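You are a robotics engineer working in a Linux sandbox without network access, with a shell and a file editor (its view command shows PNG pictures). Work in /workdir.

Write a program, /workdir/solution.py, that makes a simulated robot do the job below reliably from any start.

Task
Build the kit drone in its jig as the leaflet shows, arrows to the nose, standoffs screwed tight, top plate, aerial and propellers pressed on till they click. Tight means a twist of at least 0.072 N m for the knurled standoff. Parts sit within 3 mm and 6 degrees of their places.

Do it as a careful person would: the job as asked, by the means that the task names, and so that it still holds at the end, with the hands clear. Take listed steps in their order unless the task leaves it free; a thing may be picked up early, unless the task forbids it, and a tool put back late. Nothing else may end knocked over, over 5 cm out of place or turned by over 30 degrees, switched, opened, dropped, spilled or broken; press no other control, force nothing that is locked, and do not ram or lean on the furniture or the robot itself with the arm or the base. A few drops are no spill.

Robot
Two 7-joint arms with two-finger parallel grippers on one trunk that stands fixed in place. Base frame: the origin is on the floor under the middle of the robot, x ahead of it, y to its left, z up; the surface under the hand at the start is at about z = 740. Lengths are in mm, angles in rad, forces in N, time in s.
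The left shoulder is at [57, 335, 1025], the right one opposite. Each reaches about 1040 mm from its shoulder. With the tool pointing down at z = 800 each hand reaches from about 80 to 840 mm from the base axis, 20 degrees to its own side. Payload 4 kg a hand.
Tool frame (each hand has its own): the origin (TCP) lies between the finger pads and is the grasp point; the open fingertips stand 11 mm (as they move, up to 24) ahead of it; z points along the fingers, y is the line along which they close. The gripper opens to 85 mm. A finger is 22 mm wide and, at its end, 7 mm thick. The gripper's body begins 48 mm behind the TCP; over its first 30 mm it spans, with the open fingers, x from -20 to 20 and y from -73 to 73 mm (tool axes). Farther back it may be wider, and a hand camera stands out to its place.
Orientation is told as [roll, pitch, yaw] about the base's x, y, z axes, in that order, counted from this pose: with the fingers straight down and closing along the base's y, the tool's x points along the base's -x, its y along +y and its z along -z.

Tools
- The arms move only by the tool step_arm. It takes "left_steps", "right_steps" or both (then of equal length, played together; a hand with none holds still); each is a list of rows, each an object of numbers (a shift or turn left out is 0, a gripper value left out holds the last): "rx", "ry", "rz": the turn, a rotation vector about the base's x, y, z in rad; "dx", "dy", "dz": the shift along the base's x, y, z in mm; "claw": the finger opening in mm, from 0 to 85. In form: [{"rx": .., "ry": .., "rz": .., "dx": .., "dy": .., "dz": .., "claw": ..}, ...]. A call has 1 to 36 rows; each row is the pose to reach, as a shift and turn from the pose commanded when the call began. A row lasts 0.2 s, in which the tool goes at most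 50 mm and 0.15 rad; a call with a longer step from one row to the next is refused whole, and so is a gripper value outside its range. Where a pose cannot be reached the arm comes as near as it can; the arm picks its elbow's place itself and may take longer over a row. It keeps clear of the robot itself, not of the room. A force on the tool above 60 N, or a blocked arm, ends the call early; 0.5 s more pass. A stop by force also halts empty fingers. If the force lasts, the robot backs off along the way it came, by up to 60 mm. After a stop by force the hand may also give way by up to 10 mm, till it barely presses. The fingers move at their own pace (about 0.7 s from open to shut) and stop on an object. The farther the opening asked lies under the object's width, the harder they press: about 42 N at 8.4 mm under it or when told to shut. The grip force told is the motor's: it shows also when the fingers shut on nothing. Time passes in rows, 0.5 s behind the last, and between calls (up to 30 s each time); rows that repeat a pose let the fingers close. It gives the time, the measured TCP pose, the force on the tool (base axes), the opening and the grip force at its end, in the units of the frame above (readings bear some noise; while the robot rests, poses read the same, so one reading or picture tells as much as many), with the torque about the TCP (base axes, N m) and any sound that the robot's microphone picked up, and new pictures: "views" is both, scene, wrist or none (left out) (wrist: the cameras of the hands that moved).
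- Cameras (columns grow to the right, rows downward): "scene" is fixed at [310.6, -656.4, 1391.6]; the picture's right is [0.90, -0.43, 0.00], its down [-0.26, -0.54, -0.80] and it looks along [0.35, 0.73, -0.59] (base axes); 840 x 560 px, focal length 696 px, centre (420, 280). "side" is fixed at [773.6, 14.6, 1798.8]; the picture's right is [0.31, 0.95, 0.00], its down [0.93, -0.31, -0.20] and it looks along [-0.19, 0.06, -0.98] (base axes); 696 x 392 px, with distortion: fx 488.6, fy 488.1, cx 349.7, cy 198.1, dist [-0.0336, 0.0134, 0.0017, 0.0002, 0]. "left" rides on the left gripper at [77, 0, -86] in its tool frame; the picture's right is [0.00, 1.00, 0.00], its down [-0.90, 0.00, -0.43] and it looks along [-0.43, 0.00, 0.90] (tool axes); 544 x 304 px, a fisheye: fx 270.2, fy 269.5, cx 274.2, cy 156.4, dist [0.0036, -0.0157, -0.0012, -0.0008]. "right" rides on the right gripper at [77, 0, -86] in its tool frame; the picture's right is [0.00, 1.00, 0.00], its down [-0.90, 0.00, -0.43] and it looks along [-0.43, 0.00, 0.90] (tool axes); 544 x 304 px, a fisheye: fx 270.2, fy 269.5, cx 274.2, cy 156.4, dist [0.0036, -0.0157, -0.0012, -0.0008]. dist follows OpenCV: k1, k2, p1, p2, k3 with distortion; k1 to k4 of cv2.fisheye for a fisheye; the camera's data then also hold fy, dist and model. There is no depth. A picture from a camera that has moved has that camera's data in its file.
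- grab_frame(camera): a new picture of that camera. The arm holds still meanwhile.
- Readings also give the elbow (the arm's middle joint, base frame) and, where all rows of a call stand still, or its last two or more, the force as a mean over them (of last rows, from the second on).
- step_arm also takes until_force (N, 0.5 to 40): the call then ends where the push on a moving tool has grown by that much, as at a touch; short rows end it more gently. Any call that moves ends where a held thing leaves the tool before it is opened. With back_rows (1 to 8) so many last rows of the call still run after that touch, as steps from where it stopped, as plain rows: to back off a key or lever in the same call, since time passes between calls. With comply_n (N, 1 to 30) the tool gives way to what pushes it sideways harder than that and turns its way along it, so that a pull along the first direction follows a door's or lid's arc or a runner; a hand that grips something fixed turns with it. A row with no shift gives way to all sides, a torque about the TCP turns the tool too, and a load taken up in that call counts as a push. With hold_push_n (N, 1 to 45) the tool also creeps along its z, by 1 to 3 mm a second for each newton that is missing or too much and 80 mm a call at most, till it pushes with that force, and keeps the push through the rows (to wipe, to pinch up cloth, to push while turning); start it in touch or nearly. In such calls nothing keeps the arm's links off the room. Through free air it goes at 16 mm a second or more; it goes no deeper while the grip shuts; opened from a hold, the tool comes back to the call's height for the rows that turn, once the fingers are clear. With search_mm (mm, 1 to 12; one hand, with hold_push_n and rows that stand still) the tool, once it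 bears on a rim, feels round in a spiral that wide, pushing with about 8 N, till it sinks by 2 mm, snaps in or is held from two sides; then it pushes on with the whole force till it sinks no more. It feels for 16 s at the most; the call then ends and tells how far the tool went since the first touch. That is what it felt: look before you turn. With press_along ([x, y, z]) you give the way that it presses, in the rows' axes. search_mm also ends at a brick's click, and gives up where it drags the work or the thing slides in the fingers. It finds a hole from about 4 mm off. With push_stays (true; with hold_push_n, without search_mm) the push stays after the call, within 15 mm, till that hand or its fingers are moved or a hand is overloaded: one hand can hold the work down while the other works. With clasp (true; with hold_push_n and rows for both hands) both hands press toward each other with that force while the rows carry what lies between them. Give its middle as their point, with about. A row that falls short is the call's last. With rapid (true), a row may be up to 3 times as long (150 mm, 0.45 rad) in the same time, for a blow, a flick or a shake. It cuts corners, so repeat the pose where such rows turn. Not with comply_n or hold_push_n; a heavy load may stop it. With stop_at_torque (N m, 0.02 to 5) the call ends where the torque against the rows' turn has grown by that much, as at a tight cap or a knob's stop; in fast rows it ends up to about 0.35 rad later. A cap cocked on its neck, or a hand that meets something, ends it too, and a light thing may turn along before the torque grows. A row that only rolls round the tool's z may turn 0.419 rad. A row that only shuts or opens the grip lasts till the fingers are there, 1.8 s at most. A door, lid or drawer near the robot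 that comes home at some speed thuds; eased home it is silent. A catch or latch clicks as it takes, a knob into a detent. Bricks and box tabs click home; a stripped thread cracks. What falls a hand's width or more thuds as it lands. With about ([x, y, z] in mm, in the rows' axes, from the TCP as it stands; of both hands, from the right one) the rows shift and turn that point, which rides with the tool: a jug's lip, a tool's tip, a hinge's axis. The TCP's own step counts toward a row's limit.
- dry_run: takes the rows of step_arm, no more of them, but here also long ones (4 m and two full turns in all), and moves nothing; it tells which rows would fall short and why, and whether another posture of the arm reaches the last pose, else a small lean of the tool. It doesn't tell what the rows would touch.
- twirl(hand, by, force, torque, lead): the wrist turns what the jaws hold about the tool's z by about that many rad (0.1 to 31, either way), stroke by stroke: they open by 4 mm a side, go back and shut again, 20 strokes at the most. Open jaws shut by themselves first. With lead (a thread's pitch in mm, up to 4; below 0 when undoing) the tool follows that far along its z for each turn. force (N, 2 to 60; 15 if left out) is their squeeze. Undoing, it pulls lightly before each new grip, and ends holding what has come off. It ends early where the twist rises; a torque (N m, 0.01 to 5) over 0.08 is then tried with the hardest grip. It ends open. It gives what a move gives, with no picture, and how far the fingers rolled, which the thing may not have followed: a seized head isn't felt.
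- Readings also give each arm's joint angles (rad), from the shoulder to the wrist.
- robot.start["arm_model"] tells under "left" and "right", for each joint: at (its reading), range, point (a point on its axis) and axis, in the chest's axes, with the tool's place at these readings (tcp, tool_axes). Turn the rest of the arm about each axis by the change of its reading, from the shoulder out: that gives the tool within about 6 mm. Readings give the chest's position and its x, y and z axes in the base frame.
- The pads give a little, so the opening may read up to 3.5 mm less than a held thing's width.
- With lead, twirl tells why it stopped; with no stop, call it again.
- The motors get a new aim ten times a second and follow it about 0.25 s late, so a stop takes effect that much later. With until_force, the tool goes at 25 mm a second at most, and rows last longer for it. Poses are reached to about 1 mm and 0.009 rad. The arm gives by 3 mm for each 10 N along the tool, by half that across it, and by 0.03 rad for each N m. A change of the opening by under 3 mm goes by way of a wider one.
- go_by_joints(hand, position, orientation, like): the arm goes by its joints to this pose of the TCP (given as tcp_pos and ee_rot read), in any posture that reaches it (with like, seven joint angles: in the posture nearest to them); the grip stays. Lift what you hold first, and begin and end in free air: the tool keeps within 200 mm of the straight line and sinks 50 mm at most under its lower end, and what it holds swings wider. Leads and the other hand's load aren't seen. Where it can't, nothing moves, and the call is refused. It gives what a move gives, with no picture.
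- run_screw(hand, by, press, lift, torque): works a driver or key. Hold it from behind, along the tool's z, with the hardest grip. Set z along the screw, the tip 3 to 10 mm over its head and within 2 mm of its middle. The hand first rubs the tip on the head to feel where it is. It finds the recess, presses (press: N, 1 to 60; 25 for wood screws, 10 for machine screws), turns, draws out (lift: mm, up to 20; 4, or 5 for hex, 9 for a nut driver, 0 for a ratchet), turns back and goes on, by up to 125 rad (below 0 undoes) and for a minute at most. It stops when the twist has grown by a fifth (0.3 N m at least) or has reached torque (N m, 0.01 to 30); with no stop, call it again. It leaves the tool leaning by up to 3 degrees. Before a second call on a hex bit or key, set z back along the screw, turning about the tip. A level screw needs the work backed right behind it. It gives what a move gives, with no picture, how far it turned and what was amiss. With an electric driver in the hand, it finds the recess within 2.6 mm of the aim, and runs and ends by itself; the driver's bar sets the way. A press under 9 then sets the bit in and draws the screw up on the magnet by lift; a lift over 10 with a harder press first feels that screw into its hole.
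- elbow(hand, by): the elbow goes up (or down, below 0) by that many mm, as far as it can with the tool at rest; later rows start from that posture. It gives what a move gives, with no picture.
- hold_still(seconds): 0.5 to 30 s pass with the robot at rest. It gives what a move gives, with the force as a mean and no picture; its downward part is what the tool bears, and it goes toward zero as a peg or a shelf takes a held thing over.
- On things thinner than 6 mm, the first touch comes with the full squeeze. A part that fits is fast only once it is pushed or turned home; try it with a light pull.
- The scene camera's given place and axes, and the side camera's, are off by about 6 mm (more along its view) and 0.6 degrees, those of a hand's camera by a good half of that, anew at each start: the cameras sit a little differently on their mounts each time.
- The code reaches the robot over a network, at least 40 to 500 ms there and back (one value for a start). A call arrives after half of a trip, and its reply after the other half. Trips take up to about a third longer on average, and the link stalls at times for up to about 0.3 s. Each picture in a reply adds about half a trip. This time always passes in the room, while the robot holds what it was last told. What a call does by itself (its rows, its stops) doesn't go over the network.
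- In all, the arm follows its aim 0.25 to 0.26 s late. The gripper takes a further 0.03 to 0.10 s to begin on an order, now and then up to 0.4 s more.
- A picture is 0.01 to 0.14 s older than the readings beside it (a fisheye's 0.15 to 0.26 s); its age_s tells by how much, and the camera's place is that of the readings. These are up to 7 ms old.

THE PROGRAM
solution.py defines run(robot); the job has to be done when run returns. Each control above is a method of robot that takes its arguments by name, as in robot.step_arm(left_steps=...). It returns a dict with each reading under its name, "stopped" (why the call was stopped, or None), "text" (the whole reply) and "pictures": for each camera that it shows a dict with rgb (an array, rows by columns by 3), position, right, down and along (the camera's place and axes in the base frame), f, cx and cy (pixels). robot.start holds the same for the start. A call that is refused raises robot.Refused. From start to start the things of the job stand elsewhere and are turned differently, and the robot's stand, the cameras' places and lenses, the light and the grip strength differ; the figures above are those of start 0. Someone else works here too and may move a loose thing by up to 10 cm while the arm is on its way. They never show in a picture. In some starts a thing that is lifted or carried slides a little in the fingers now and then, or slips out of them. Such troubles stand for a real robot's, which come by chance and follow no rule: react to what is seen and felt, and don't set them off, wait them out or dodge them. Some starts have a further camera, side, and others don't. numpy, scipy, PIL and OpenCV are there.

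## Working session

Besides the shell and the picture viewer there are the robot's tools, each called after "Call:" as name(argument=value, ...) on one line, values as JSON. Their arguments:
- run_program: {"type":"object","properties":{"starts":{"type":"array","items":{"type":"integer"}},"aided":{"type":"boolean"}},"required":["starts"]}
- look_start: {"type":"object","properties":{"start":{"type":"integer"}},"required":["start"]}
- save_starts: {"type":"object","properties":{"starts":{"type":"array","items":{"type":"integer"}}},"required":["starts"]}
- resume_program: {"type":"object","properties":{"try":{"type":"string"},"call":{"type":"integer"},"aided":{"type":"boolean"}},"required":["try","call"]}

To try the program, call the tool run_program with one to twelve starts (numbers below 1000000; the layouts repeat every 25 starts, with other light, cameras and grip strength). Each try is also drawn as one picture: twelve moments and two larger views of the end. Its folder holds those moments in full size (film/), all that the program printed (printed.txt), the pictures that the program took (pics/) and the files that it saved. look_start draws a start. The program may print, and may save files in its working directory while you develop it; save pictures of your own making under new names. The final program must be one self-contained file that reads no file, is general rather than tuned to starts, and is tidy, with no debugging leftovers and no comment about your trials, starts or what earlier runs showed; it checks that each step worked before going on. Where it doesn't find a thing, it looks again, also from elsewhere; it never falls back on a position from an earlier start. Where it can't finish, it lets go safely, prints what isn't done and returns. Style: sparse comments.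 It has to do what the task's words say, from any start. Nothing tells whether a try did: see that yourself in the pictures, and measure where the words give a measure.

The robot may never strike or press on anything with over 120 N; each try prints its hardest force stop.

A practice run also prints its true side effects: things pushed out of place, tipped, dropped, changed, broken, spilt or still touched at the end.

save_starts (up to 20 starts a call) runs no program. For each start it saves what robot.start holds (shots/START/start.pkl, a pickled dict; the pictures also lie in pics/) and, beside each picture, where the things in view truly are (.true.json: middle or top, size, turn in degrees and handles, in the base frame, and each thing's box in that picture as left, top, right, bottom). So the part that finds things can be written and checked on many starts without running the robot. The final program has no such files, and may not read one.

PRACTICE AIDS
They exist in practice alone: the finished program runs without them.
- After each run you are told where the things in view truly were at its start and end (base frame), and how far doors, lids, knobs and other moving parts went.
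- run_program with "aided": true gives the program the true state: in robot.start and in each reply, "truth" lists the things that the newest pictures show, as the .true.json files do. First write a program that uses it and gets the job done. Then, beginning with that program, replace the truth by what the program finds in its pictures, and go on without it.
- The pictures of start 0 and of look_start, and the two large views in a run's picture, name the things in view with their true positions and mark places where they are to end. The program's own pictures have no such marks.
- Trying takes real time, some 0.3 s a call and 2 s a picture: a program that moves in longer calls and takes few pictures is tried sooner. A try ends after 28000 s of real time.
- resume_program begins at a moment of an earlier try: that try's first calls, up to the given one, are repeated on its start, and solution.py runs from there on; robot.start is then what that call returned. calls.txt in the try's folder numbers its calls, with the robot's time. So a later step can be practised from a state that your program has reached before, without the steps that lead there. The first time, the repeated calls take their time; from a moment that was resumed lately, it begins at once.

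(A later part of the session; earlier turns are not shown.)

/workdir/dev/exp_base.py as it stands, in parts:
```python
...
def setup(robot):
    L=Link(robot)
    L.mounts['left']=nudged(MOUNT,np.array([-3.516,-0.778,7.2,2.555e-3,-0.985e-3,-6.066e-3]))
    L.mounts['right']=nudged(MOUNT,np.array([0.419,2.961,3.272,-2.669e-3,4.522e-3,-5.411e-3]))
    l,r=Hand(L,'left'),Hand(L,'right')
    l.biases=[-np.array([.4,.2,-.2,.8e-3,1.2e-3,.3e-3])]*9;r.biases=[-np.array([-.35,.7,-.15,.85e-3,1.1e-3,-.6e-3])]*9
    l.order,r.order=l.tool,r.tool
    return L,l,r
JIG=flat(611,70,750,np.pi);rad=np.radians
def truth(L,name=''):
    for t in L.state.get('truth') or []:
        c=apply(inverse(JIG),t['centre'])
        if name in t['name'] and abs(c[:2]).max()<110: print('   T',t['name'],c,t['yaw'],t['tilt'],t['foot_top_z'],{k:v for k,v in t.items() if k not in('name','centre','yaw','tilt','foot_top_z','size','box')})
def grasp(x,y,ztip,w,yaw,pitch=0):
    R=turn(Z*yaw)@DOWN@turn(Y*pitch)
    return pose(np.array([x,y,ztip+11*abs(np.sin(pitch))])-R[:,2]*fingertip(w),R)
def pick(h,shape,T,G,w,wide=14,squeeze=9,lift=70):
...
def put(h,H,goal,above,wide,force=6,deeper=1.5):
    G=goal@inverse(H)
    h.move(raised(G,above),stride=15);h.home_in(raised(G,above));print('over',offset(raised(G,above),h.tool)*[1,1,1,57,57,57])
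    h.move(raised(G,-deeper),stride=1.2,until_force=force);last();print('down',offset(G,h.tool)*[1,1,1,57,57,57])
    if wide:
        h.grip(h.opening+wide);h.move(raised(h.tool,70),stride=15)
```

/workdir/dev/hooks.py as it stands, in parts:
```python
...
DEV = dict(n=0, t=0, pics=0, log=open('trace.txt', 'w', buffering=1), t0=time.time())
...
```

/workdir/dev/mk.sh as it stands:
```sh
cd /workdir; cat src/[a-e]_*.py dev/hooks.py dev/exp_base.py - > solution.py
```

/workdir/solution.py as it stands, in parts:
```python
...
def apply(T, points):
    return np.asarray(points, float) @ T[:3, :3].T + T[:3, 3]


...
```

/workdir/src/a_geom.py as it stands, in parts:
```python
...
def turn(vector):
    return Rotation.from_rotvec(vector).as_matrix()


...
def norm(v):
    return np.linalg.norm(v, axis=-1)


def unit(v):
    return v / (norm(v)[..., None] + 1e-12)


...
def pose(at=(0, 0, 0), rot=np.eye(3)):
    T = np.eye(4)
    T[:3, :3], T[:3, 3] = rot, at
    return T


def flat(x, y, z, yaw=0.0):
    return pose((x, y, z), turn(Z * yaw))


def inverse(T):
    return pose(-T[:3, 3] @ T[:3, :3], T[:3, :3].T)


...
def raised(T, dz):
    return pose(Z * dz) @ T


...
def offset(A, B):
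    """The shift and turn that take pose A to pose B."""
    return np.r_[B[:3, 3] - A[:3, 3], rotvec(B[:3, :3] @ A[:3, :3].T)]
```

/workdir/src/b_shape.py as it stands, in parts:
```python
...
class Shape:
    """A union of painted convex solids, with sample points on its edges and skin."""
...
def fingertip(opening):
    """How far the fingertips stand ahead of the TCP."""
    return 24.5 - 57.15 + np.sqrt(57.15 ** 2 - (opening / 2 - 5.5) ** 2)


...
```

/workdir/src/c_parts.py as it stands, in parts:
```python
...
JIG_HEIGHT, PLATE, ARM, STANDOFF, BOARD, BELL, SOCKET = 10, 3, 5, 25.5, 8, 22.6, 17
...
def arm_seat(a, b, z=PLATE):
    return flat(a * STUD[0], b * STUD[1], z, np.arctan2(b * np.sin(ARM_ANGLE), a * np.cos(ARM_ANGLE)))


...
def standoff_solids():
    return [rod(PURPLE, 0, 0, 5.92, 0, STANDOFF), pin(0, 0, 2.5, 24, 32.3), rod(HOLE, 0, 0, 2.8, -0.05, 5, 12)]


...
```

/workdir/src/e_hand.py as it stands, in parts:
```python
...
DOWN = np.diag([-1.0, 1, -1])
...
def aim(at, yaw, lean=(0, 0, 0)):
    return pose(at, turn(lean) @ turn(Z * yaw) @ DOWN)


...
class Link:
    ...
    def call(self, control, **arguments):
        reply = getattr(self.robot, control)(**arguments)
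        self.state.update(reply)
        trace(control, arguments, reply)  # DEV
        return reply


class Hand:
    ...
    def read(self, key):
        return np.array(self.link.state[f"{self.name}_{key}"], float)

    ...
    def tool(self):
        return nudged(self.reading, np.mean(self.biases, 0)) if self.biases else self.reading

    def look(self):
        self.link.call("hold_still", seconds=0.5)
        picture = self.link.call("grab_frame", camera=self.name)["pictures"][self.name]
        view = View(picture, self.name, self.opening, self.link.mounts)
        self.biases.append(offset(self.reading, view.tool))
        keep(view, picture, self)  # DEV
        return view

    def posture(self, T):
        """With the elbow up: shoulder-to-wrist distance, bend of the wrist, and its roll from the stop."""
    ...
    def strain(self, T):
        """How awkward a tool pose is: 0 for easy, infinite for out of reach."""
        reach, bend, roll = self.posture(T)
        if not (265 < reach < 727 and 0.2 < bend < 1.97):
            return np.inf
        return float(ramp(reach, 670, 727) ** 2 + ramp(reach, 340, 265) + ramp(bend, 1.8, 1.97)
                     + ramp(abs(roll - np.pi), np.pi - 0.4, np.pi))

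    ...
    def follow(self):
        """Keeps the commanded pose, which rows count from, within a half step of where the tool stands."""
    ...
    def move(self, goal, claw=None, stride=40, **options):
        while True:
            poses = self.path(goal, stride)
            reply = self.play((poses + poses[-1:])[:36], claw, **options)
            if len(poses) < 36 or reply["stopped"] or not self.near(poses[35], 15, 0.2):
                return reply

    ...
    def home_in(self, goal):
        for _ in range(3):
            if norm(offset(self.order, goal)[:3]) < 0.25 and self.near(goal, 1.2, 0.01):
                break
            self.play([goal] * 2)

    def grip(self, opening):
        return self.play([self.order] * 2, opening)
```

Call:
resume_program(try="008_start0", call=160, aided=true)

```text
start 0: the program ran to its end; ended at 598 s after 175 calls; force stops 0; side effects: kit post is still touched; picture: runs/009_start0/film.png
truly, at the start (base frame, mm): bottom plate middle [782.0, 226.0, 751.0], turned 4.0 degrees; motor arm middle [525.0, 272.0, 756.0], turned -100.0 degrees; motor arm middle [454.0, 158.0, 756.0], turned -103.0 degrees; motor arm middle [624.0, 299.0, 756.0], turned 152.0 degrees; motor arm middle [720.0, 422.0, 756.0], turned 74.0 degrees; motor board middle [603.0, 207.0, 744.0], turned 59.0 degrees; flight controller middle [337.0, 306.0, 744.0], turned 11.0 degrees; flight camera middle [665.0, 219.0, 749.0], turned 116.0 degrees; knurled standoff middle [710.0, -337.0, 756.0], turned -71.0 degrees; knurled standoff middle [709.0, -63.0, 756.0], turned -155.0 degrees; knurled standoff middle [456.0, -140.0, 756.0], turned 129.0 degrees; knurled standoff middle [818.0, -128.0, 756.0], turned -158.0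 degrees; top plate middle [776.0, -20.0, 756.0], turned 0.0 degrees; plug-in aerial middle [771.0, -165.0, 784.0], turned -90.0 degrees; push-on propeller middle [565.0, -170.0, 761.0], turned -90.0 degrees; push-on propeller middle [527.0, -170.0, 761.0], turned -90.0 degrees
truly, at the end (base frame, mm): bottom plate middle [614.0, 70.0, 761.0], turned -90.0 degrees; motor arm middle [553.0, 123.0, 769.0], turned 125.0 degrees; motor arm middle [553.0, 18.0, 769.0], turned -126.0 degrees; motor arm middle [669.0, 18.0, 770.0], turned -55.0 degrees; motor arm middle [668.0, 123.0, 770.0], turned 55.0 degrees; motor board middle [603.0, 207.0, 744.0], turned 59.0 degrees; flight controller middle [337.0, 306.0, 744.0], turned 11.0 degrees; flight camera middle [665.0, 219.0, 749.0], turned 116.0 degrees; knurled standoff middle [710.0, -337.0, 756.0], turned -71.0 degrees; knurled standoff middle [709.0, -63.0, 756.0], turned -155.0 degrees; knurled standoff middle [577.0, 51.0, 774.0], turned 98.0 degrees; knurled standoff middle [818.0, -128.0, 756.0], turned -158.0 degrees; top plate middle [776.0, -20.0, 756.0], turned 0.0 degrees; plug-in aerial middle [771.0, -165.0, 784.0], turned -90.0 degrees; push-on propeller middle [565.0, -170.0, 761.0], turned -90.0 degrees; push-on propeller middle [527.0, -170.0, 761.0], turned -90.0 degrees
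open [-0.17  0.15  0.23 -2.5  -1.67 -0.83]
13 t=419.5 step_arm right n=2 {} d=[0. 0. 0.] claw=0.0 p=[575.9, 51.7, 796.6] r=[0.01, 0.004, 2.707] F=[0.6, 0.4, 0.1] M=[-0.01, 0.0, -0.01] o=11.8 g=41.9 
shut [-0.1   0.01  0.04 15.   -8.75  6.25]
0.05 [ -0.01  -0.05   0.23  46.25 -11.25  21.25] 41.8  [(-90.0, 761.0), (109.0, 774.0)]
0.1 [ 0.05 -0.14  0.23 27.5  -1.25 46.25] 42.1  [(-90.0, 761.0), (107.0, 774.0)]
0.15 [ -0.35   0.25   0.26 117.5  -36.25  40.  ] 41.7  [(-90.0, 761.0), (105.0, 774.0)]
0.2 [  0.12  -0.5   -0.05  41.25 -27.5   42.5 ] 41.6  [(-90.0, 761.0), (103.0, 774.0)]
0.3 [  0.24   0.25   0.01  11.25 -17.5   53.75] 42.1  [(-90.0, 761.0), (100.0, 774.0)]
0.4 [ -0.16   0.29  -0.17  58.75 -83.75  22.5 ] 41.5  [(-90.0, 761.0), (100.0, 774.0)]
0.5 [  1.98   1.69  -1.02  58.75 -56.25  38.75] 42.2  [(-90.0, 762.0), (100.0, 775.0)]
0.6 [  2.73   2.11   0.04  56.25 -66.25  -2.5 ] 41.4  [(-90.0, 762.0), (100.0, 775.0)]
0.8 [  0.59   0.38   0.26  26.25 -32.5   53.75] 42.2  [(-90.0, 761.0), (99.0, 774.0)]
1 [  2.59  -0.04  -0.04 -16.25 -76.25  -5.  ] 41.9  [(-90.0, 761.0), (99.0, 774.0)]
1.2 [  0.85   0.99  -0.05  13.75 -28.75  12.5 ] 41.8  [(-90.0, 761.0), (99.0, 774.0)]
1.4 [ -0.33  -0.72  -0.11 -10.    17.5   56.25] 41.7  [(-90.0, 761.0), (99.0, 774.0)]
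1.7 [ 0.71 -0.09  0.47 23.75 15.    1.25] 41.8  [(-90.0, 761.0), (99.0, 774.0)]
2 [-0.21 -0.65  0.03 11.25 23.75 25.  ] 42.4  [(-90.0, 761.0), (98.0, 774.0)]
```

```bash
cd /workdir && bash dev/mk.sh <<'E'
def run(robot):
    L,l,r=setup(robot)
    for f,tq in ((15,.1),(40,.1),(60,.12),(60,.15),(60,.2),(60,.25),(60,.3),(60,.5)):
        s=L.call('twirl',hand='right',by=3,force=f,torque=tq,lead=0.8);x=DEV['last'].split('}')[1];r.look();print(f,tq,s['t'],x[:50],x[-110:],[(t['yaw'],t['centre'][2]) for t in L.state['truth'] if t['name'] in('knurled standoff') and t['centre'][2]>758])
E
```

```text
(no output)
```

Call:
resume_program(try="008_start0", call=160, aided=true)

```text
start 0: the program ran to its end; ended at 560 s after 24 calls; force stops 0; side effects: none; picture: runs/010_start0/film.png
truly, at the start (base frame, mm): bottom plate middle [782.0, 226.0, 751.0], turned 4.0 degrees; motor arm middle [525.0, 272.0, 756.0], turned -100.0 degrees; motor arm middle [454.0, 158.0, 756.0], turned -103.0 degrees; motor arm middle [624.0, 299.0, 756.0], turned 152.0 degrees; motor arm middle [720.0, 422.0, 756.0], turned 74.0 degrees; motor board middle [603.0, 207.0, 744.0], turned 59.0 degrees; flight controller middle [337.0, 306.0, 744.0], turned 11.0 degrees; flight camera middle [665.0, 219.0, 749.0], turned 116.0 degrees; knurled standoff middle [710.0, -337.0, 756.0], turned -71.0 degrees; knurled standoff middle [709.0, -63.0, 756.0], turned -155.0 degrees; knurled standoff middle [456.0, -140.0, 756.0], turned 129.0 degrees; knurled standoff middle [818.0, -128.0, 756.0], turned -158.0 degrees; top plate middle [776.0, -20.0, 756.0], turned 0.0 degrees; plug-in aerial middle [771.0, -165.0, 784.0], turned -90.0 degrees; push-on propeller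 middle [565.0, -170.0, 761.0], turned -90.0 degrees; push-on propeller middle [527.0, -170.0, 761.0], turned -90.0 degrees
truly, at the end (base frame, mm): bottom plate middle [614.0, 70.0, 761.0], turned -90.0 degrees; motor arm middle [554.0, 123.0, 770.0], turned 125.0 degrees; motor arm middle [553.0, 18.0, 769.0], turned -126.0 degrees; motor arm middle [669.0, 17.0, 770.0], turned -55.0 degrees; motor arm middle [668.0, 123.0, 769.0], turned 55.0 degrees; motor board middle [603.0, 207.0, 744.0], turned 59.0 degrees; flight controller middle [337.0, 306.0, 744.0], turned 11.0 degrees; flight camera middle [665.0, 219.0, 749.0], turned 116.0 degrees; knurled standoff middle [710.0, -337.0, 756.0], turned -71.0 degrees; knurled standoff middle [709.0, -63.0, 756.0], turned -155.0 degrees; knurled standoff middle [576.0, 51.0, 774.0], turned 91.0 degrees; knurled standoff middle [818.0, -128.0, 756.0], turned -158.0 degrees; top plate middle [776.0, -20.0, 756.0], turned 0.0 degrees; plug-in aerial middle [771.0, -165.0, 784.0], turned -90.0 degrees; push-on propeller middle [565.0, -170.0, 761.0], turned -90.0 degrees; push-on propeller middle [527.0, -170.0, 761.0], turned -90.0 degrees
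15 0.1 414.8  p=[575.9, 51.8, 796.5] r=[0.007, 0.002, 2.62] F=[ o=18.5 g=0.0 fingers rolled: 0.035 | strokes: 2 | stopped: the twist at the wrist rose to the torque asked for [(107.0, 774.0)]
40 0.1 427.7  p=[576.1, 51.9, 796.6] r=[0.005, 0.004, 2.55] F=[ o=18.5 g=0.1 fingers rolled: 0.035 | strokes: 2 | stopped: the twist at the wrist rose to the torque asked for [(103.0, 774.0)]
60 0.12 441.2  p=[576.0, 52.2, 796.7] r=[0.004, 0.001, 2.471] F= o=18.5 g=0.0 fingers rolled: 0.035 | strokes: 2 | stopped: the twist at the wrist rose to the torque asked for [(101.0, 774.0)]
60 0.15 454.7  p=[575.9, 52.3, 796.8] r=[0.002, 0.002, 2.377] F= o=18.8 g=0.0 fingers rolled: 0.035 | strokes: 2 | stopped: the twist at the wrist rose to the torque asked for [(101.0, 774.0)]
60 0.2 485.9  p=[575.3, 52.1, 796.9] r=[0.0, -0.004, 2.515] F=[ 0.0, -0.004, 2.515] F=[0.3, -0.5, -0.3] M=[-0.02, 0.03, -0.01] o=18.7 g=0.0 fingers rolled: 3.002 | strokes: 4 [(97.0, 774.0)]
60 0.25 508.9  p=[576.5, 51.2, 796.9] r=[0.0, -0.004, 1.606] F=[ [0.0, -0.004, 1.606] F=[0.4, -0.5, -0.5] M=[-0.01, 0.02, 0.01] o=18.6 g=0.0 fingers rolled: 3.002 | strokes: 3 [(95.0, 774.0)]
60 0.3 539.4  p=[577.2, 50.9, 797.3] r=[-0.003, -0.014, 1.756]  .003, -0.014, 1.756] F=[-0.1, 0.7, 0.3] M=[-0.03, 0.02, -0.04] o=18.4 g=0.1 fingers rolled: 3.002 | strokes: 3 [(93.0, 774.0)]
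60 0.5 558.4  p=[576.4, 52.4, 797.0] r=[0.0, -0.011, 0.855] F=[ =[0.0, -0.011, 0.855] F=[-0.4, 0.1, 0.3] M=[-0.02, 0.02, 0.01] o=18.4 g=0.0 fingers rolled: 3.002 | strokes: 2 [(91.0, 774.0)]
```

```bash
cd /workdir && cat >> dev/exp_base.py <<'E'
def yaw_for_roll(h,at,roll):
    ys=np.linspace(-np.pi,np.pi,360,endpoint=False)
    return ys[np.argmin([abs(h.posture(aim(at,y))[2]-roll) for y in ys])]
def brief(): 
    s=DEV['last'];print(s.split(' n=')[0],s[s.find(' p='):s.find(' r=')],s[s.find(' F='):s.find(' M=')],s[s.find(' o='):].split('q=')[0],s.split(']')[-1][-170:] if 'q=' in s else '')
def screw(L,h,foot):
    at=foot+Z*(14+fingertip(12))
    h.move(aim(at,yaw_for_roll(h,at,2*np.pi-.5)),claw=20);h.home_in(aim(at,yaw_for_roll(h,at,2*np.pi-.5)))
    for k in range(9):
        z=h.order[:3,2]
        rows=[dict(claw=8.5)]+[dict(zip(('rx','ry','rz'),(z*.405*i).tolist())) for i in range(1,14)]
        s=L.call('step_arm',**{h.name+'_steps':rows},stop_at_torque=.04)
        if s['stopped']: print('stroke',k);brief();h.follow();break
        rows=[dict(claw=19)]+[dict(zip(('rx','ry','rz'),(-z*.405*i).tolist())) for i in range(1,14)]
        L.call('step_arm',**{h.name+'_steps':rows})
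    s=L.call('twirl',hand=h.name,by=10,force=20,torque=.11,lead=0.8);brief();h.follow()
    h.move(raised(h.tool,60))
E
bash dev/mk.sh <<'E'
def run(robot):
    L,l,r=setup(robot)
    r.move(raised(r.tool,70))
    S=Shape(standoff_solids())
    for p,seat,pitch in (((710,-337),(-1,1),0),((709,-63),(1,-1),0),((818,-128),(-1,-1),1)):
        T=flat(*p,740);G=grasp(0,0,12,12,-1.2)
        if pitch: G=min((grasp(0,0,12,12,0.2,s*.27) for s in (1,-1)),key=lambda G:r.strain(T@G))
        H=pick(r,S,T,G,12,wide=10,lift=110)
        goal=pose((JIG@arm_seat(*seat,8))[:3,3])
        r.move(raised(goal@G,60))
        put(r,inverse(G),goal,14,0,force=5)
        r.grip(20)
        h=r
        if pitch:
            r.move(raised(r.tool,80));r.move(aim((330,-480,950),-1));h=l;l.move(aim(goal[:3,3]+Z*110,1),claw=20)
        screw(L,h,goal[:3,3])
    h.look();truth(L,'stand');print('CALL',DEV['n'],time.time()-DEV['t0'])
E
```

```text
(no output)
```

Call:
resume_program(try="008_start0", call=160, aided=true)

```text
start 0: the program ran to its end; ended at 800 s after 111 calls; force stops 0; side effects: none; picture: runs/011_start0/film.png
truly, at the start (base frame, mm): bottom plate middle [782.0, 226.0, 751.0], turned 4.0 degrees; motor arm middle [525.0, 272.0, 756.0], turned -100.0 degrees; motor arm middle [454.0, 158.0, 756.0], turned -103.0 degrees; motor arm middle [624.0, 299.0, 756.0], turned 152.0 degrees; motor arm middle [720.0, 422.0, 756.0], turned 74.0 degrees; motor board middle [603.0, 207.0, 744.0], turned 59.0 degrees; flight controller middle [337.0, 306.0, 744.0], turned 11.0 degrees; flight camera middle [665.0, 219.0, 749.0], turned 116.0 degrees; knurled standoff middle [710.0, -337.0, 756.0], turned -71.0 degrees; knurled standoff middle [709.0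, -63.0, 756.0], turned -155.0 degrees; knurled standoff middle [456.0, -140.0, 756.0], turned 129.0 degrees; knurled standoff middle [818.0, -128.0, 756.0], turned -158.0 degrees; top plate middle [776.0, -20.0, 756.0], turned 0.0 degrees; plug-in aerial middle [771.0, -165.0, 784.0], turned -90.0 degrees; push-on propeller middle [565.0, -170.0, 761.0], turned -90.0 degrees; push-on propeller middle [527.0, -170.0, 761.0], turned -90.0 degrees
truly, at the end (base frame, mm): bottom plate middle [614.0, 70.0, 761.0], turned -90.0 degrees; motor arm middle [554.0, 122.0, 769.0], turned 125.0 degrees; motor arm middle [554.0, 17.0, 769.0], turned -125.0 degrees; motor arm middle [669.0, 18.0, 769.0], turned -56.0 degrees; motor arm middle [668.0, 123.0, 769.0], turned 56.0 degrees; motor board middle [603.0, 207.0, 744.0], turned 59.0 degrees; flight controller middle [337.0, 306.0, 744.0], turned 11.0 degrees; flight camera middle [665.0, 219.0, 749.0], turned 116.0 degrees; knurled standoff middle [645.0, 51.0, 774.0], turned -90.0 degrees; knurled standoff middle [577.0, 89.0, 774.0], turned -175.0 degrees; knurled standoff middle [577.0, 51.0, 774.0], turned 110.0 degrees; knurled standoff middle [645.0, 89.0, 774.0], turned -173.0 degrees; top plate middle [776.0, -20.0, 756.0], turned 0.0 degrees; plug-in aerial middle [771.0, -165.0, 784.0], turned -90.0 degrees; push-on propeller middle [565.0, -170.0, 761.0], turned -90.0 degrees; push-on propeller middle [527.0, -170.0, 761.0], turned -90.0 degrees
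 strokes: 2 | stopped: the twist at the wrist rose to the torque asked for 
pick [709.61 -63.89 740.  ] yaw=2.7 tilt=0.0 0.5503214391656558
at [ 0.13  0.84  0.13  0.    0.   -0.  ]
grip 12.0 31.8
gripped [711.66 -67.86 732.28] yaw=4.3 tilt=4.2 0.5860570118015268
over [ 0.71  0.85 -0.38  0.17  0.27 -0.2 ]
51 t=558.3 step_arm right n=14 {'until_force': 5} d=[ -0.39  -0.15 -15.5 ] claw=None p=[576.4, 89.8, 799.2] r=[-0.004, 0.006, -1.204] F=[0.3, -0.3, 0.9] M=[0.0, 0.03, -0.01] o=12.0 g=31.6 q=[0.611, 1.098, -0.195, 0.843, 0.18, 1.215, 1.175] stopped in row 12 (right hand): the force on the tool changed by as much as was asked; the commanded pose now lies on the row's line, as far along as the tool got
down [-0.29  0.05  4.82  0.17  0.27 -0.2 ]
stroke 7
69 t=648.8 step_arm right  p=[576.5, 89.0, 797.0]  F=[-0.1, -1.3, -0.2]  o=11.8 g=12.0   stopped in row 5 (right hand): the torque grew by the amount asked; the commanded pose is now the measured one
70 t=660.0 twirl right  p=[576.5, 89.3, 797.0]  F=[0.2, -0.1, -0.5]  o=18.4 g=0.1 fingers rolled: 0.209 | strokes: 2 | stopped: the twist at the wrist rose to the torque asked for 
pick [ 818.09 -128.4   740.  ] yaw=-2.1 tilt=0.0 0.6496766855683808
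at [-0.42  0.13  0.69 -0.    0.   -0.01]
grip 12.3 31.9
gripped [ 821.76 -127.39  736.1 ] yaw=-16.2 tilt=6.6 0.5314646182362798
over [ 0.64 -0.33  0.08  0.13  0.08 -0.09]
85 t=684.0 step_arm right n=14 {'until_force': 5} d=[ -0.01  -0.   -15.5 ] claw=None p=[638.6, 88.4, 801.7] r=[0.002, -0.27, 0.197] F=[0.7, 0.0, 0.7] M=[-0.02, -0.04, 0.01] o=12.3 g=31.3 q=[0.503, 1.072, -0.431, 1.007, 0.628, 0.942, 2.328] stopped in row 11 (right hand): the force on the tool changed by as much as was asked; the commanded pose now lies on the row's line, as far along as the tool got
down [ 0.34 -0.03  5.28  0.04 -0.05 -0.12]
stroke 7
107 t=785.9 step_arm left  p=[645.4, 89.4, 796.8]  F=[-2.2, -0.1, 0.2]  o=11.4 g=11.7   stopped in row 5 (left hand): the torque grew by the amount asked; the commanded pose is now the measured one
108 t=797.5 twirl left  p=[645.0, 89.3, 796.7]  F=[0.2, 0.1, 0.2]  o=18.2 g=0.2 fingers rolled: 0.297 | strokes: 2 | stopped: the twist at the wrist rose to the torque asked for 
   T knurled standoff [-34.  19.  24.] -90.0 0 [758.0, 790.0] {}
   T knurled standoff [ 34. -19.  24.] -175.0 0 [758.0, 790.0] {}
   T knurled standoff [34. 19. 24.] 110.0 0 [758.0, 790.0] {}
   T knurled standoff [-34. -19.  24.] -173.0 0 [758.0, 790.0] {}
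CALL 111 477.20458245277405
```

```bash
cd /workdir && wc -l runs/011_start0/calls.txt && bash dev/mk.sh <<'E'
def pick2(h,T,G,w,wide=10,squeeze=9,lift=90):
    h.move(raised(T@G,60),claw=w+wide);h.look()
    h.move(raised(T@G,4),stride=20);h.home_in(T@G)
    h.grip(w-squeeze);print('grip',h.opening,h.read('gripper_force'))
    H=inverse(h.tool)@T;H[1,3]=inverse(G)[1,3]
    h.move(raised(h.tool,lift),stride=15);h.look()
    return H
def put2(h,H,goal,above,wide,force=6,deeper=1.5):
    G=goal@inverse(H)
    h.move(raised(G,65));h.move(raised(G,above),stride=15);h.home_in(raised(G,above));h.look()
    h.move(raised(G,-deeper),stride=1.2,until_force=force);brief();print('down',offset(G,h.tool)[:3])
    if wide:
        h.grip(h.opening+wide);h.move(raised(h.tool,70),stride=15);h.look()
def run(robot):
    L,l,r=setup(robot)
    for T,z in ((flat(603.08,206.77,740,rad(-30.4)),3),(flat(336.78,306.19,740,rad(-78.55)),11)):
        G=grasp(0,0,1.5,37.6,np.pi/2*-1)
        H=pick2(l,T,G,37.6)
        put2(l,H,JIG@pose(Z*z),24-z,5)
    T=flat(660.78,217.12,740,rad(26.1));G=grasp(0,0,10,18.5,0)
    H=pick2(l,T,G,18.5);put2(l,H,JIG@pose((56,0,3)),12,6)
    truth(L,'flight');truth(L,'board')
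    l.move(aim((330,480,950),1))
    T=flat(775.85,-12.3,752,rad(-89.9))
    G=min((pose(rot=turn(Z*y))@pose((0,0,1.5),turn(Y*p)@turn(X*q)@DOWN)@pose(-Z*fingertip(30)) for y in(0,np.pi) for p in(-.3,0,.3) for q in (0,)),key=lambda G:r.strain(T@G));print('strain',r.strain(T@G),r.posture(T@G))
    print('CALL',DEV['n'],time.time()-DEV['t0'])
E
```

```text
271 runs/011_start0/calls.txt
```

Call:
resume_program(try="011_start0", call=271, aided=true)

```text
start 0: the program ran to its end; ended at 896 s after 62 calls; force stops 0; side effects: none; picture: runs/012_start0/film.png
truly, at the start (base frame, mm): bottom plate middle [782.0, 226.0, 751.0], turned 4.0 degrees; motor arm middle [525.0, 272.0, 756.0], turned -100.0 degrees; motor arm middle [454.0, 158.0, 756.0], turned -103.0 degrees; motor arm middle [624.0, 299.0, 756.0], turned 152.0 degrees; motor arm middle [720.0, 422.0, 756.0], turned 74.0 degrees; motor board middle [603.0, 207.0, 744.0], turned 59.0 degrees; flight controller middle [337.0, 306.0, 744.0], turned 11.0 degrees; flight camera middle [665.0, 219.0, 749.0], turned 116.0 degrees; knurled standoff middle [710.0, -337.0, 756.0], turned -71.0 degrees; knurled standoff middle [709.0, -63.0, 756.0], turned -155.0 degrees; knurled standoff middle [456.0, -140.0, 756.0], turned 129.0 degrees; knurled standoff middle [818.0, -128.0, 756.0], turned -158.0 degrees; top plate middle [776.0, -20.0, 756.0], turned 0.0 degrees; plug-in aerial middle [771.0, -165.0, 784.0], turned -90.0 degrees; push-on propeller middle [565.0, -170.0, 761.0], turned -90.0 degrees; push-on propeller middle [527.0, -170.0, 761.0], turned -90.0 degrees
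truly, at the end (base frame, mm): bottom plate middle [614.0, 71.0, 761.0], turned -90.0 degrees; motor arm middle [554.0, 123.0, 769.0], turned 125.0 degrees; motor arm middle [554.0, 18.0, 769.0], turned -125.0 degrees; motor arm middle [669.0, 18.0, 769.0], turned -56.0 degrees; motor arm middle [669.0, 123.0, 769.0], turned 55.0 degrees; motor board middle [612.0, 71.0, 757.0], turned -90.0 degrees; flight controller middle [612.0, 71.0, 765.0], turned -90.0 degrees; flight camera middle [551.0, 71.0, 763.0], turned -90.0 degrees; knurled standoff middle [645.0, 52.0, 774.0], turned -91.0 degrees; knurled standoff middle [577.0, 90.0, 774.0], turned -176.0 degrees; knurled standoff middle [577.0, 52.0, 774.0], turned 110.0 degrees; knurled standoff middle [645.0, 90.0, 774.0], turned -173.0 degrees; top plate middle [776.0, -20.0, 756.0], turned 0.0 degrees; plug-in aerial middle [771.0, -165.0, 784.0], turned -90.0 degrees; push-on propeller middle [565.0, -170.0, 761.0], turned -90.0 degrees; push-on propeller middle [527.0, -170.0, 761.0], turned -90.0 degrees
grip 38.1 34.8
16 t=825.8 step_arm left  p=[611.3, 71.0, 776.6]  F=[0.3, -0.1, 0.7]  o=38.1 g=34.8   
down [-0.09  0.79 -0.17]
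grip 38.0 33.4
37 t=857.4 step_arm left  p=[611.8, 70.2, 785.8]  F=[0.5, -1.6, 0.0]  o=38.0 g=33.7   
down [0.35 0.42 0.09]
grip 19.3 33.2
57 t=886.6 step_arm left  p=[554.1, 70.0, 795.9]  F=[-0.1, 0.0, -0.2]  o=19.1 g=33.0   stopped in row 7 (left hand): the force on the tool changed by as much as was asked; the commanded pose now lies on the row's line, as far along as the tool got
down [-0.74 -0.13  8.79]
   T flight controller [-1. -1. 15.] -90.0 0 [761.0, 769.0] {}
   T flight camera [60. -1. 13.] -90.0 0 [753.0, 772.0] {}
   T motor board [-1. -1.  7.] -90.0 0 [753.0, 761.0] {}
strain inf (np.float64(829.087287982381), np.float64(1.7743558913105748), np.float64(4.2220647082188165))
CALL 62 516.0242359638214
```

```bash
cd /workdir && wc -l runs/012_start0/calls.txt && sed -n '/^def pick2/,/^def run/p' solution.py | head -n -1 >> dev/exp_base.py && bash dev/mk.sh <<'E'
def press(L,h,at,yaw,op,lean=(0,0,0),forces=(10,20,30,40)):
    T=aim(at,yaw,lean)@pose(-Z*fingertip(op))
    h.move(raised(T,25));h.move(raised(T,4),claw=op);h.home_in(raised(T,4))
    for f in forces:
        h.move(raised(T,-18),stride=1.5,until_force=f);brief();print('  z',offset(T,h.tool)[2])
    h.move(raised(T,40));h.look()
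def run(robot):
    L,l,r=setup(robot)
    T=flat(775.85,-12.3,752,rad(-89.9))
    G=min((grasp(0,0,3.8,51,y,p) for y in(-np.pi/2,) for p in(-.27,.27)),key=lambda G:r.strain(T@G));print('strain',r.strain(T@G),r.strain(JIG@G))
    H=pick2(r,T,G,51)
    put2(r,H,JIG@pose(Z*33.5),10,6,force=8,deeper=3);truth(L,'top')
    print('CALL',DEV['n'])
    press(L,r,apply(JIG,(0,0,42.5)),-1.57,0);truth(L,'top')
    print('CALL',DEV['n'],time.time()-DEV['t0'])
E
```

```text
333 runs/012_start0/calls.txt
```

Call:
resume_program(try="012_start0", call=333, aided=true)

```text
start 0: the program ran to its end; ended at 957 s after 34 calls; force stops 0; side effects: none; picture: runs/013_start0/film.png
truly, at the start (base frame, mm): bottom plate middle [782.0, 226.0, 751.0], turned 4.0 degrees; motor arm middle [525.0, 272.0, 756.0], turned -100.0 degrees; motor arm middle [454.0, 158.0, 756.0], turned -103.0 degrees; motor arm middle [624.0, 299.0, 756.0], turned 152.0 degrees; motor arm middle [720.0, 422.0, 756.0], turned 74.0 degrees; motor board middle [603.0, 207.0, 744.0], turned 59.0 degrees; flight controller middle [337.0, 306.0, 744.0], turned 11.0 degrees; flight camera middle [665.0, 219.0, 749.0], turned 116.0 degrees; knurled standoff middle [710.0, -337.0, 756.0], turned -71.0 degrees; knurled standoff middle [709.0, -63.0, 756.0], turned -155.0 degrees; knurled standoff middle [456.0, -140.0, 756.0], turned 129.0 degrees; knurled standoff middle [818.0, -128.0, 756.0], turned -158.0 degrees; top plate middle [776.0, -20.0, 756.0], turned 0.0 degrees; plug-in aerial middle [771.0, -165.0, 784.0], turned -90.0 degrees; push-on propeller middle [565.0, -170.0, 761.0], turned -90.0 degrees; push-on propeller middle [527.0, -170.0, 761.0], turned -90.0 degrees
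truly, at the end (base frame, mm): bottom plate middle [614.0, 70.0, 761.0], turned -90.0 degrees; motor arm middle [554.0, 123.0, 769.0], turned 125.0 degrees; motor arm middle [554.0, 18.0, 769.0], turned -125.0 degrees; motor arm middle [668.0, 17.0, 769.0], turned -56.0 degrees; motor arm middle [668.0, 123.0, 769.0], turned 55.0 degrees; motor board middle [611.0, 71.0, 757.0], turned -90.0 degrees; flight controller middle [611.0, 71.0, 765.0], turned -90.0 degrees; flight camera middle [551.0, 70.0, 763.0], turned -90.0 degrees; knurled standoff middle [645.0, 51.0, 774.0], turned -90.0 degrees; knurled standoff middle [577.0, 89.0, 774.0], turned -176.0 degrees; knurled standoff middle [577.0, 51.0, 774.0], turned 110.0 degrees; knurled standoff middle [645.0, 89.0, 774.0], turned -173.0 degrees; top plate middle [602.0, 68.0, 794.0], turned -90.0 degrees; plug-in aerial middle [771.0, -165.0, 784.0], turned -90.0 degrees; push-on propeller middle [565.0, -170.0, 761.0], turned -90.0 degrees; push-on propeller middle [527.0, -170.0, 761.0], turned -90.0 degrees
strain 0.38336322026240893 inf
grip 52.1 36.1
18 t=924.5 step_arm right  p=[609.1, 74.1, 817.4]  F=[-0.7, 0.8, 0.7]  o=52.1 g=36.3   stopped in row 9 (right hand): the force on the tool changed by as much as was asked; the commanded pose now lies on the row's line, as far along as the tool got
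down [-1.49 -1.73  6.6 ]
   T top plate [ 9.  2. 44.] -90.0 0 [790.0, 799.0] {}
CALL 22
28 t=942.9 step_arm right  p=[610.5, 71.4, 822.6]  F=[-0.2, -1.7, 1.2]  o=0.0 g=34.1   stopped in row 7 (right hand): the force on the tool changed by as much as was asked; the commanded pose now lies on the row's line, as far along as the tool got
  z 5.990698681984895
29 t=945.9 step_arm right  p=[609.8, 70.8, 822.9]  F=[-0.6, 0.1, 0.6]  o=0.0 g=33.8   stopped in row 12 (right hand): the force on the tool changed by as much as was asked; the commanded pose now lies on the row's line, as far along as the tool got
  z 6.29069868198485
30 t=949.6 step_arm right  p=[611.3, 71.5, 822.7]  F=[0.8, -0.6, 2.6]  o=0.0 g=33.9   stopped in row 15 (right hand): the force on the tool changed by as much as was asked; the commanded pose now lies on the row's line, as far along as the tool got
  z 6.090698681984918
31 t=953.7 step_arm right  p=[610.9, 71.3, 822.6]  F=[-7.8, -6.8, 29.5]  o=0.0 g=32.1   
  z 5.990698681984895
   T top plate [ 9.  2. 44.] -90.0 0 [790.0, 799.0] {}
CALL 34 145.56533813476562
```

```bash
cd /workdir && sed -n '/^def press/,/^def run/p' solution.py | head -n -1 >> dev/exp_base.py && bash dev/mk.sh <<'E'
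def run(robot):
    L,l,r=setup(robot)
    T=flat(775.85,-12.3,752,rad(-89.9))
    G=min((grasp(0,0,3.8,51,y,p) for y in(np.pi/2,) for p in(-.33,.33)),key=lambda G:l.strain(T@G));print('strain',l.strain(T@G),l.strain(JIG@G))
    H=pick2(l,T,G,51)
    put2(l,H,JIG@pose(Z*33.5),10,6,force=8,deeper=3);truth(L,'top')
    print('CALL',DEV['n'])
    press(L,l,apply(JIG,(0,0,42.5)),0,0);truth(L,'top')
    l.move(aim((330,480,950),1))
    print('CALL',DEV['n'],time.time()-DEV['t0'])
    T=flat(771,-165.2,748);goal=pose(apply(JIG,(-64,0,7)))
    G=min((grasp(0,0,56,15.6,0,p) for p in(-.15,.15)),key=lambda G:r.strain(T@G));print('strain',r.strain(T@G),r.strain(goal@G))
    H=pick2(r,T,G,15.6)
    put2(r,H,goal,14,0,force=5,deeper=8);truth(L,'aer')
    for f in (10,20,30):
        r.move(raised(r.tool,-12),stride=1.5,until_force=f);brief()
    r.grip(30);r.move(raised(r.tool,60));r.look();truth(L,'aer')
    print('CALL',DEV['n'],time.time()-DEV['t0'])
E
```

```text
(no output)
```

Call:
resume_program(try="012_start0", call=333, aided=true)

```text
start 0: the program ran to its end; ended at 1000 s after 59 calls; force stops 0; side effects: none; picture: runs/014_start0/film.png
truly, at the start (base frame, mm): bottom plate middle [782.0, 226.0, 751.0], turned 4.0 degrees; motor arm middle [525.0, 272.0, 756.0], turned -100.0 degrees; motor arm middle [454.0, 158.0, 756.0], turned -103.0 degrees; motor arm middle [624.0, 299.0, 756.0], turned 152.0 degrees; motor arm middle [720.0, 422.0, 756.0], turned 74.0 degrees; motor board middle [603.0, 207.0, 744.0], turned 59.0 degrees; flight controller middle [337.0, 306.0, 744.0], turned 11.0 degrees; flight camera middle [665.0, 219.0, 749.0], turned 116.0 degrees; knurled standoff middle [710.0, -337.0, 756.0], turned -71.0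 degrees; knurled standoff middle [709.0, -63.0, 756.0], turned -155.0 degrees; knurled standoff middle [456.0, -140.0, 756.0], turned 129.0 degrees; knurled standoff middle [818.0, -128.0, 756.0], turned -158.0 degrees; top plate middle [776.0, -20.0, 756.0], turned 0.0 degrees; plug-in aerial middle [771.0, -165.0, 784.0], turned -90.0 degrees; push-on propeller middle [565.0, -170.0, 761.0], turned -90.0 degrees; push-on propeller middle [527.0, -170.0, 761.0], turned -90.0 degrees
truly, at the end (base frame, mm): bottom plate middle [614.0, 70.0, 761.0], turned -90.0 degrees; motor arm middle [554.0, 123.0, 769.0], turned 125.0 degrees; motor arm middle [554.0, 18.0, 769.0], turned -125.0 degrees; motor arm middle [668.0, 18.0, 769.0], turned -56.0 degrees; motor arm middle [668.0, 123.0, 769.0], turned 55.0 degrees; motor board middle [611.0, 71.0, 757.0], turned -90.0 degrees; flight controller middle [612.0, 71.0, 765.0], turned -90.0 degrees; flight camera middle [551.0, 70.0, 763.0], turned -90.0 degrees; knurled standoff middle [645.0, 51.0, 774.0], turned -90.0 degrees; knurled standoff middle [577.0, 89.0, 774.0], turned -176.0 degrees; knurled standoff middle [577.0, 51.0, 774.0], turned 110.0 degrees; knurled standoff middle [645.0, 89.0, 774.0], turned -173.0 degrees; top plate middle [603.0, 70.0, 789.0], turned -90.0 degrees; plug-in aerial middle [677.0, 71.0, 793.0], turned -90.0 degrees; push-on propeller middle [565.0, -170.0, 761.0], turned -90.0 degrees; push-on propeller middle [527.0, -170.0, 761.0], turned -90.0 degrees
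strain 0.27833364587349246 0.0
grip 51.8 36.5
19 t=929.5 step_arm left  p=[611.4, 77.1, 811.7]  F=[-0.1, -0.1, 0.3]  o=51.8 g=37.4  : snap | stopped in row 12 (left hand): the force on the tool changed by as much as was asked; the commanded pose now lies on the row's line, as far along as the tool got
down [0.03 0.14 0.92]
   T top plate [ 8. -1. 39.] -90.0 0 [785.0, 794.0] {}
CALL 23
28 t=948.6 step_arm left  p=[611.3, 69.8, 817.4]  F=[-0.1, 0.1, 0.8]  o=0.0 g=26.9   stopped in row 8 (left hand): the force on the tool changed by as much as was asked; the commanded pose now lies on the row's line, as far along as the tool got
  z 0.9241669013447336
29 t=951.5 step_arm left  p=[610.4, 69.6, 817.4]  F=[0.3, 0.6, -0.5]  o=0.0 g=32.3   stopped in row 11 (left hand): the force on the tool changed by as much as was asked; the commanded pose now lies on the row's line, as far along as the tool got
  z 0.9241669013447336
30 t=955.0 step_arm left  p=[610.0, 69.4, 817.2]  F=[-5.4, 4.7, 28.6]  o=0.0 g=31.7   
  z 0.7241669013448018
31 t=956.9 step_arm left  p=[610.1, 69.3, 817.2]  F=[-10.6, 7.8, 38.0]  o=0.0 g=31.7   
  z 0.7241669013448018
   T top plate [ 8.  0. 39.] -90.0 0 [785.0, 794.0] {}
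CALL 35 61.31888937950134
strain 0.48439048702173093 0.3260701189381033
grip 15.8 30.0
52 t=988.5 step_arm right  p=[670.2, 70.5, 844.1]  F=[0.6, 1.2, 0.2]  o=15.8 g=29.4   stopped in row 13 (right hand): the force on the tool changed by as much as was asked; the commanded pose now lies on the row's line, as far along as the tool got
down [ 0.4  -0.41  5.22]
   T plug-in aerial [-65.  -1.  49.] -90.0 0 [763.0, 835.0] {}
53 t=991.0 step_arm right  p=[671.9, 70.6, 842.0]  F=[-1.1, 0.3, 0.2]  o=15.8 g=30.1   stopped in row 9 (right hand): the force on the tool changed by as much as was asked; the commanded pose now lies on the row's line, as far along as the tool got
54 t=993.5 step_arm right  p=[675.2, 71.2, 841.5]  F=[-1.1, -1.5, 11.1]  o=15.8 g=30.1   
55 t=995.4 step_arm right  p=[676.1, 70.9, 837.6]  F=[-2.3, -1.6, 15.4]  o=15.8 g=30.5   heard: snap
   T plug-in aerial [-66.  -1.  43.] -90.0 3 [757.0, 830.0] {}
CALL 59 98.7417860031128
```

```bash
cd /workdir && grep -h snap runs/014_start0/trace.txt | sed 's/.*q=//' && cat >> dev/exp_base.py <<'E'
def push(L,h,most=35):
    xy=h.tool[:2,3].copy()
    for i in range(16):
        F=h.read('contact_force');d=xy-h.tool[:2,3]+.3*F[:2]*(norm(F[:2])>1.5)-unit(xy-h.shoulder[:2])*.6*(F[2]>2)
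        s=L.call('step_arm',**{h.name+'_steps':[dict(dx=d[0],dy=d[1],dz=-3)]})
        print('  ',h.tool[:3,3]-np.r_[xy,0],h.read('contact_force'),s.get('heard'))
        if s.get('heard') or h.read('contact_force')[2]>most: break
    s=L.call('step_arm',**{h.name+'_steps':[dict(dz=h.read('contact_force')[2]*.6,**dict(zip(('dx','dy'),unit(xy-h.shoulder[:2])*h.read('contact_force')[2]*.2)))]})
    print('  back',h.tool[:3,3]-np.r_[xy,0],h.read('contact_force'));h.follow()
E
bash dev/mk.sh <<'E'
def run(robot):
    L,l,r=setup(robot)
    T=flat(771,-165.2,748);goal=pose(apply(JIG,(-64,0,7)))
    G=min((grasp(0,0,56,15.6,0,p) for p in(-.15,.15)),key=lambda G:r.strain(T@G))
    H=pick2(r,T,G,15.6)
    put2(r,H,goal,14,0,force=3,deeper=8)
    push(L,r)
    r.grip(30);r.move(raised(r.tool,60));r.look();truth(L,'aer')
    for x,seat in((527,(1,1)),(565,(-1,1))):
        T=flat(x,-170,756,-np.pi/2);G=grasp(0,0,1.5,13.7,0)
        r.move(raised(T@G,110))
        H=pick2(r,T,G,13.7,lift=100);goal=JIG@arm_seat(*seat)@pose((76,0,BELL))
        if seat==(1,1): pass
        put2(r,H,goal,14,0,force=3,deeper=6)
        push(L,r)
        r.grip(24);r.move(raised(r.tool,90));r.look();truth(L,'prop')
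    print('CALL',DEV['n'],time.time()-DEV['t0'])
E
```

```text
[0.22, 0.876, -0.087, 1.349, -0.337, 0.853, -1.632] heard: snap | stopped in row 12 (left hand): the force on the tool changed by as much as was asked; the commanded pose now lies on the row's line, as far along as the tool got
[0.517, 1.162, -0.393, 0.621, 0.49, 1.267, 2.361] heard: snap
```

Call:
resume_program(try="014_start0", call=368, aided=true)

```text
start 0: the program ran to its end; ended at 1078 s after 95 calls; force stops 0; side effects: none; picture: runs/015_start0/film.png
truly, at the start (base frame, mm): bottom plate middle [782.0, 226.0, 751.0], turned 4.0 degrees; motor arm middle [525.0, 272.0, 756.0], turned -100.0 degrees; motor arm middle [454.0, 158.0, 756.0], turned -103.0 degrees; motor arm middle [624.0, 299.0, 756.0], turned 152.0 degrees; motor arm middle [720.0, 422.0, 756.0], turned 74.0 degrees; motor board middle [603.0, 207.0, 744.0], turned 59.0 degrees; flight controller middle [337.0, 306.0, 744.0], turned 11.0 degrees; flight camera middle [665.0, 219.0, 749.0], turned 116.0 degrees; knurled standoff middle [710.0, -337.0, 756.0], turned -71.0 degrees; knurled standoff middle [709.0, -63.0, 756.0], turned -155.0 degrees; knurled standoff middle [456.0, -140.0, 756.0], turned 129.0 degrees; knurled standoff middle [818.0, -128.0, 756.0], turned -158.0 degrees; top plate middle [776.0, -20.0, 756.0], turned 0.0 degrees; plug-in aerial middle [771.0, -165.0, 784.0], turned -90.0 degrees; push-on propeller middle [565.0, -170.0, 761.0], turned -90.0 degrees; push-on propeller middle [527.0, -170.0, 761.0], turned -90.0 degrees
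truly, at the end (base frame, mm): bottom plate middle [614.0, 70.0, 761.0], turned -90.0 degrees; motor arm middle [554.0, 122.0, 769.0], turned 125.0 degrees; motor arm middle [554.0, 17.0, 769.0], turned -125.0 degrees; motor arm middle [668.0, 17.0, 769.0], turned -56.0 degrees; motor arm middle [668.0, 123.0, 769.0], turned 55.0 degrees; motor board middle [611.0, 70.0, 757.0], turned -90.0 degrees; flight controller middle [612.0, 70.0, 765.0], turned -90.0 degrees; flight camera middle [551.0, 70.0, 763.0], turned -90.0 degrees; knurled standoff middle [645.0, 51.0, 774.0], turned -91.0 degrees; knurled standoff middle [577.0, 89.0, 774.0], turned -176.0 degrees; knurled standoff middle [577.0, 51.0, 774.0], turned 110.0 degrees; knurled standoff middle [645.0, 89.0, 774.0], turned -173.0 degrees; top plate middle [603.0, 70.0, 789.0], turned -90.0 degrees; plug-in aerial middle [675.0, 70.0, 794.0], turned -90.0 degrees; push-on propeller middle [694.0, -3.0, 783.0], turned -48.0 degrees; push-on propeller middle [534.0, -11.0, 781.0], turned -125.0 degrees
 the commanded pose now lies on the row's line, as far along as the tool got
down [ 0.11 -0.32  7.5 ]
   [  0.3   -0.4  845.85] [-0.4  0.8  3.6] None
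   [ -0.1   -0.1  844.45] [-0.7  0.3  4.1] None
   [ -0.4   -0.7  843.45] [0.  1.3 6.8] None
   [ -0.4   -0.4  843.05] [-0.1 -0.7  8.2] None
   [ -0.3   -0.1  839.45] [ 0.5 -0.8  6.8] snap
  back [  0.2    0.   839.45] [0.8 0.3 2.9]
   T plug-in aerial [-64.  -0.  44.] -90.0 0 [758.0, 830.0] {}
grip 14.1 31.8
43 t=1021.5 step_arm right  p=[533.4, -10.6, 801.8]  F=[-1.0, 0.3, 0.8]  o=14.1 g=31.7   snap | stopped in row 14 (right hand): the force on the tool changed by as much as was asked; the commanded pose now lies on the row's line, as far along as the tool got
down [0.44 0.12 0.4 ]
   [  0.     0.   801.96] [-1.1 -1.4  5.2] None
   [  0.    -0.1  801.96] [-1.5 -1.8  8.9] None
   [  0.    -0.1  801.86] [-2.8 -0.4 14. ] None
   [ -0.1   -0.2  801.86] [-0.1 -1.9 17.1] None
   [ -0.1   -0.2  801.46] [-1.4 -0.7 21. ] None
   [ -0.1    0.1  800.46] [-1.4 -1.6 24.5] None
   [ -0.1    0.1  800.46] [-1.2 -2.3 29.2] None
   [ -0.2    0.   800.46] [-0.4 -0.4 32.3] None
   [ -0.2   -0.1  800.46] [-0.1 -0.4 37. ] None
  back [  0.5    0.2  800.56] [-1.7 -0.4  4.9]
   T push-on propeller [77. 81. 31.] -125.0 0 [776.0, 786.0] {}
grip 13.9 36.5
75 t=1058.5 step_arm right  p=[689.7, -8.9, 812.7]  F=[-0.2, 0.6, -0.7]  o=13.9 g=38.0   stopped in row 7 (right hand): the force on the tool changed by as much as was asked; the commanded pose now lies on the row's line, as far along as the tool got
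down [ 1.1   2.05 10.69]
   [ -0.5   -0.4  812.63] [-0.5 -0.1  3.7] None
   [ -0.2   -0.2  812.53] [-0.8 -0.8  6.4] None
   [  0.3   -0.1  812.43] [-0.2  0.4  9.6] None
   [  0.7   -0.1  812.23] [-1.9  0.1 12.8] None
   [  0.6   -0.1  812.23] [ 0.7  0.3 15.6] None
   [  0.3   -0.1  812.03] [ 1.  -0.3 18.7] None
   [ -0.1   -0.1  811.93] [ 0.7  0.4 22.3] None
   [ -0.2   -0.2  811.83] [ 0.  -0.8 25.1] None
   [  0.     0.1  810.83] [-1.  -0.4 26.3] None
   [ -0.3    0.4  806.23] [ 1.1  0.3 25.5] None
   [ -1.3    0.7  802.43] [ 0.   3.  24.3] None
   [ -1.6    0.8  802.03] [-0.8  2.3 29.2] None
   [ -1.3    1.   800.53] [-4.5  1.7 31.5] None
   [ -1.3    1.   800.53] [-4.2  3.5 34. ] None
   [ -1.3    1.   800.43] [-7.2  1.3 38. ] None
  back [  0.1    1.2  800.83] [-4.   0.3 12.5]
   T push-on propeller [-83.  73.  33.] -48.0 90 [757.0, 808.0] {}
   T push-on propeller [77. 81. 31.] -125.0 0 [776.0, 786.0] {}
CALL 95 190.6548366546631
```

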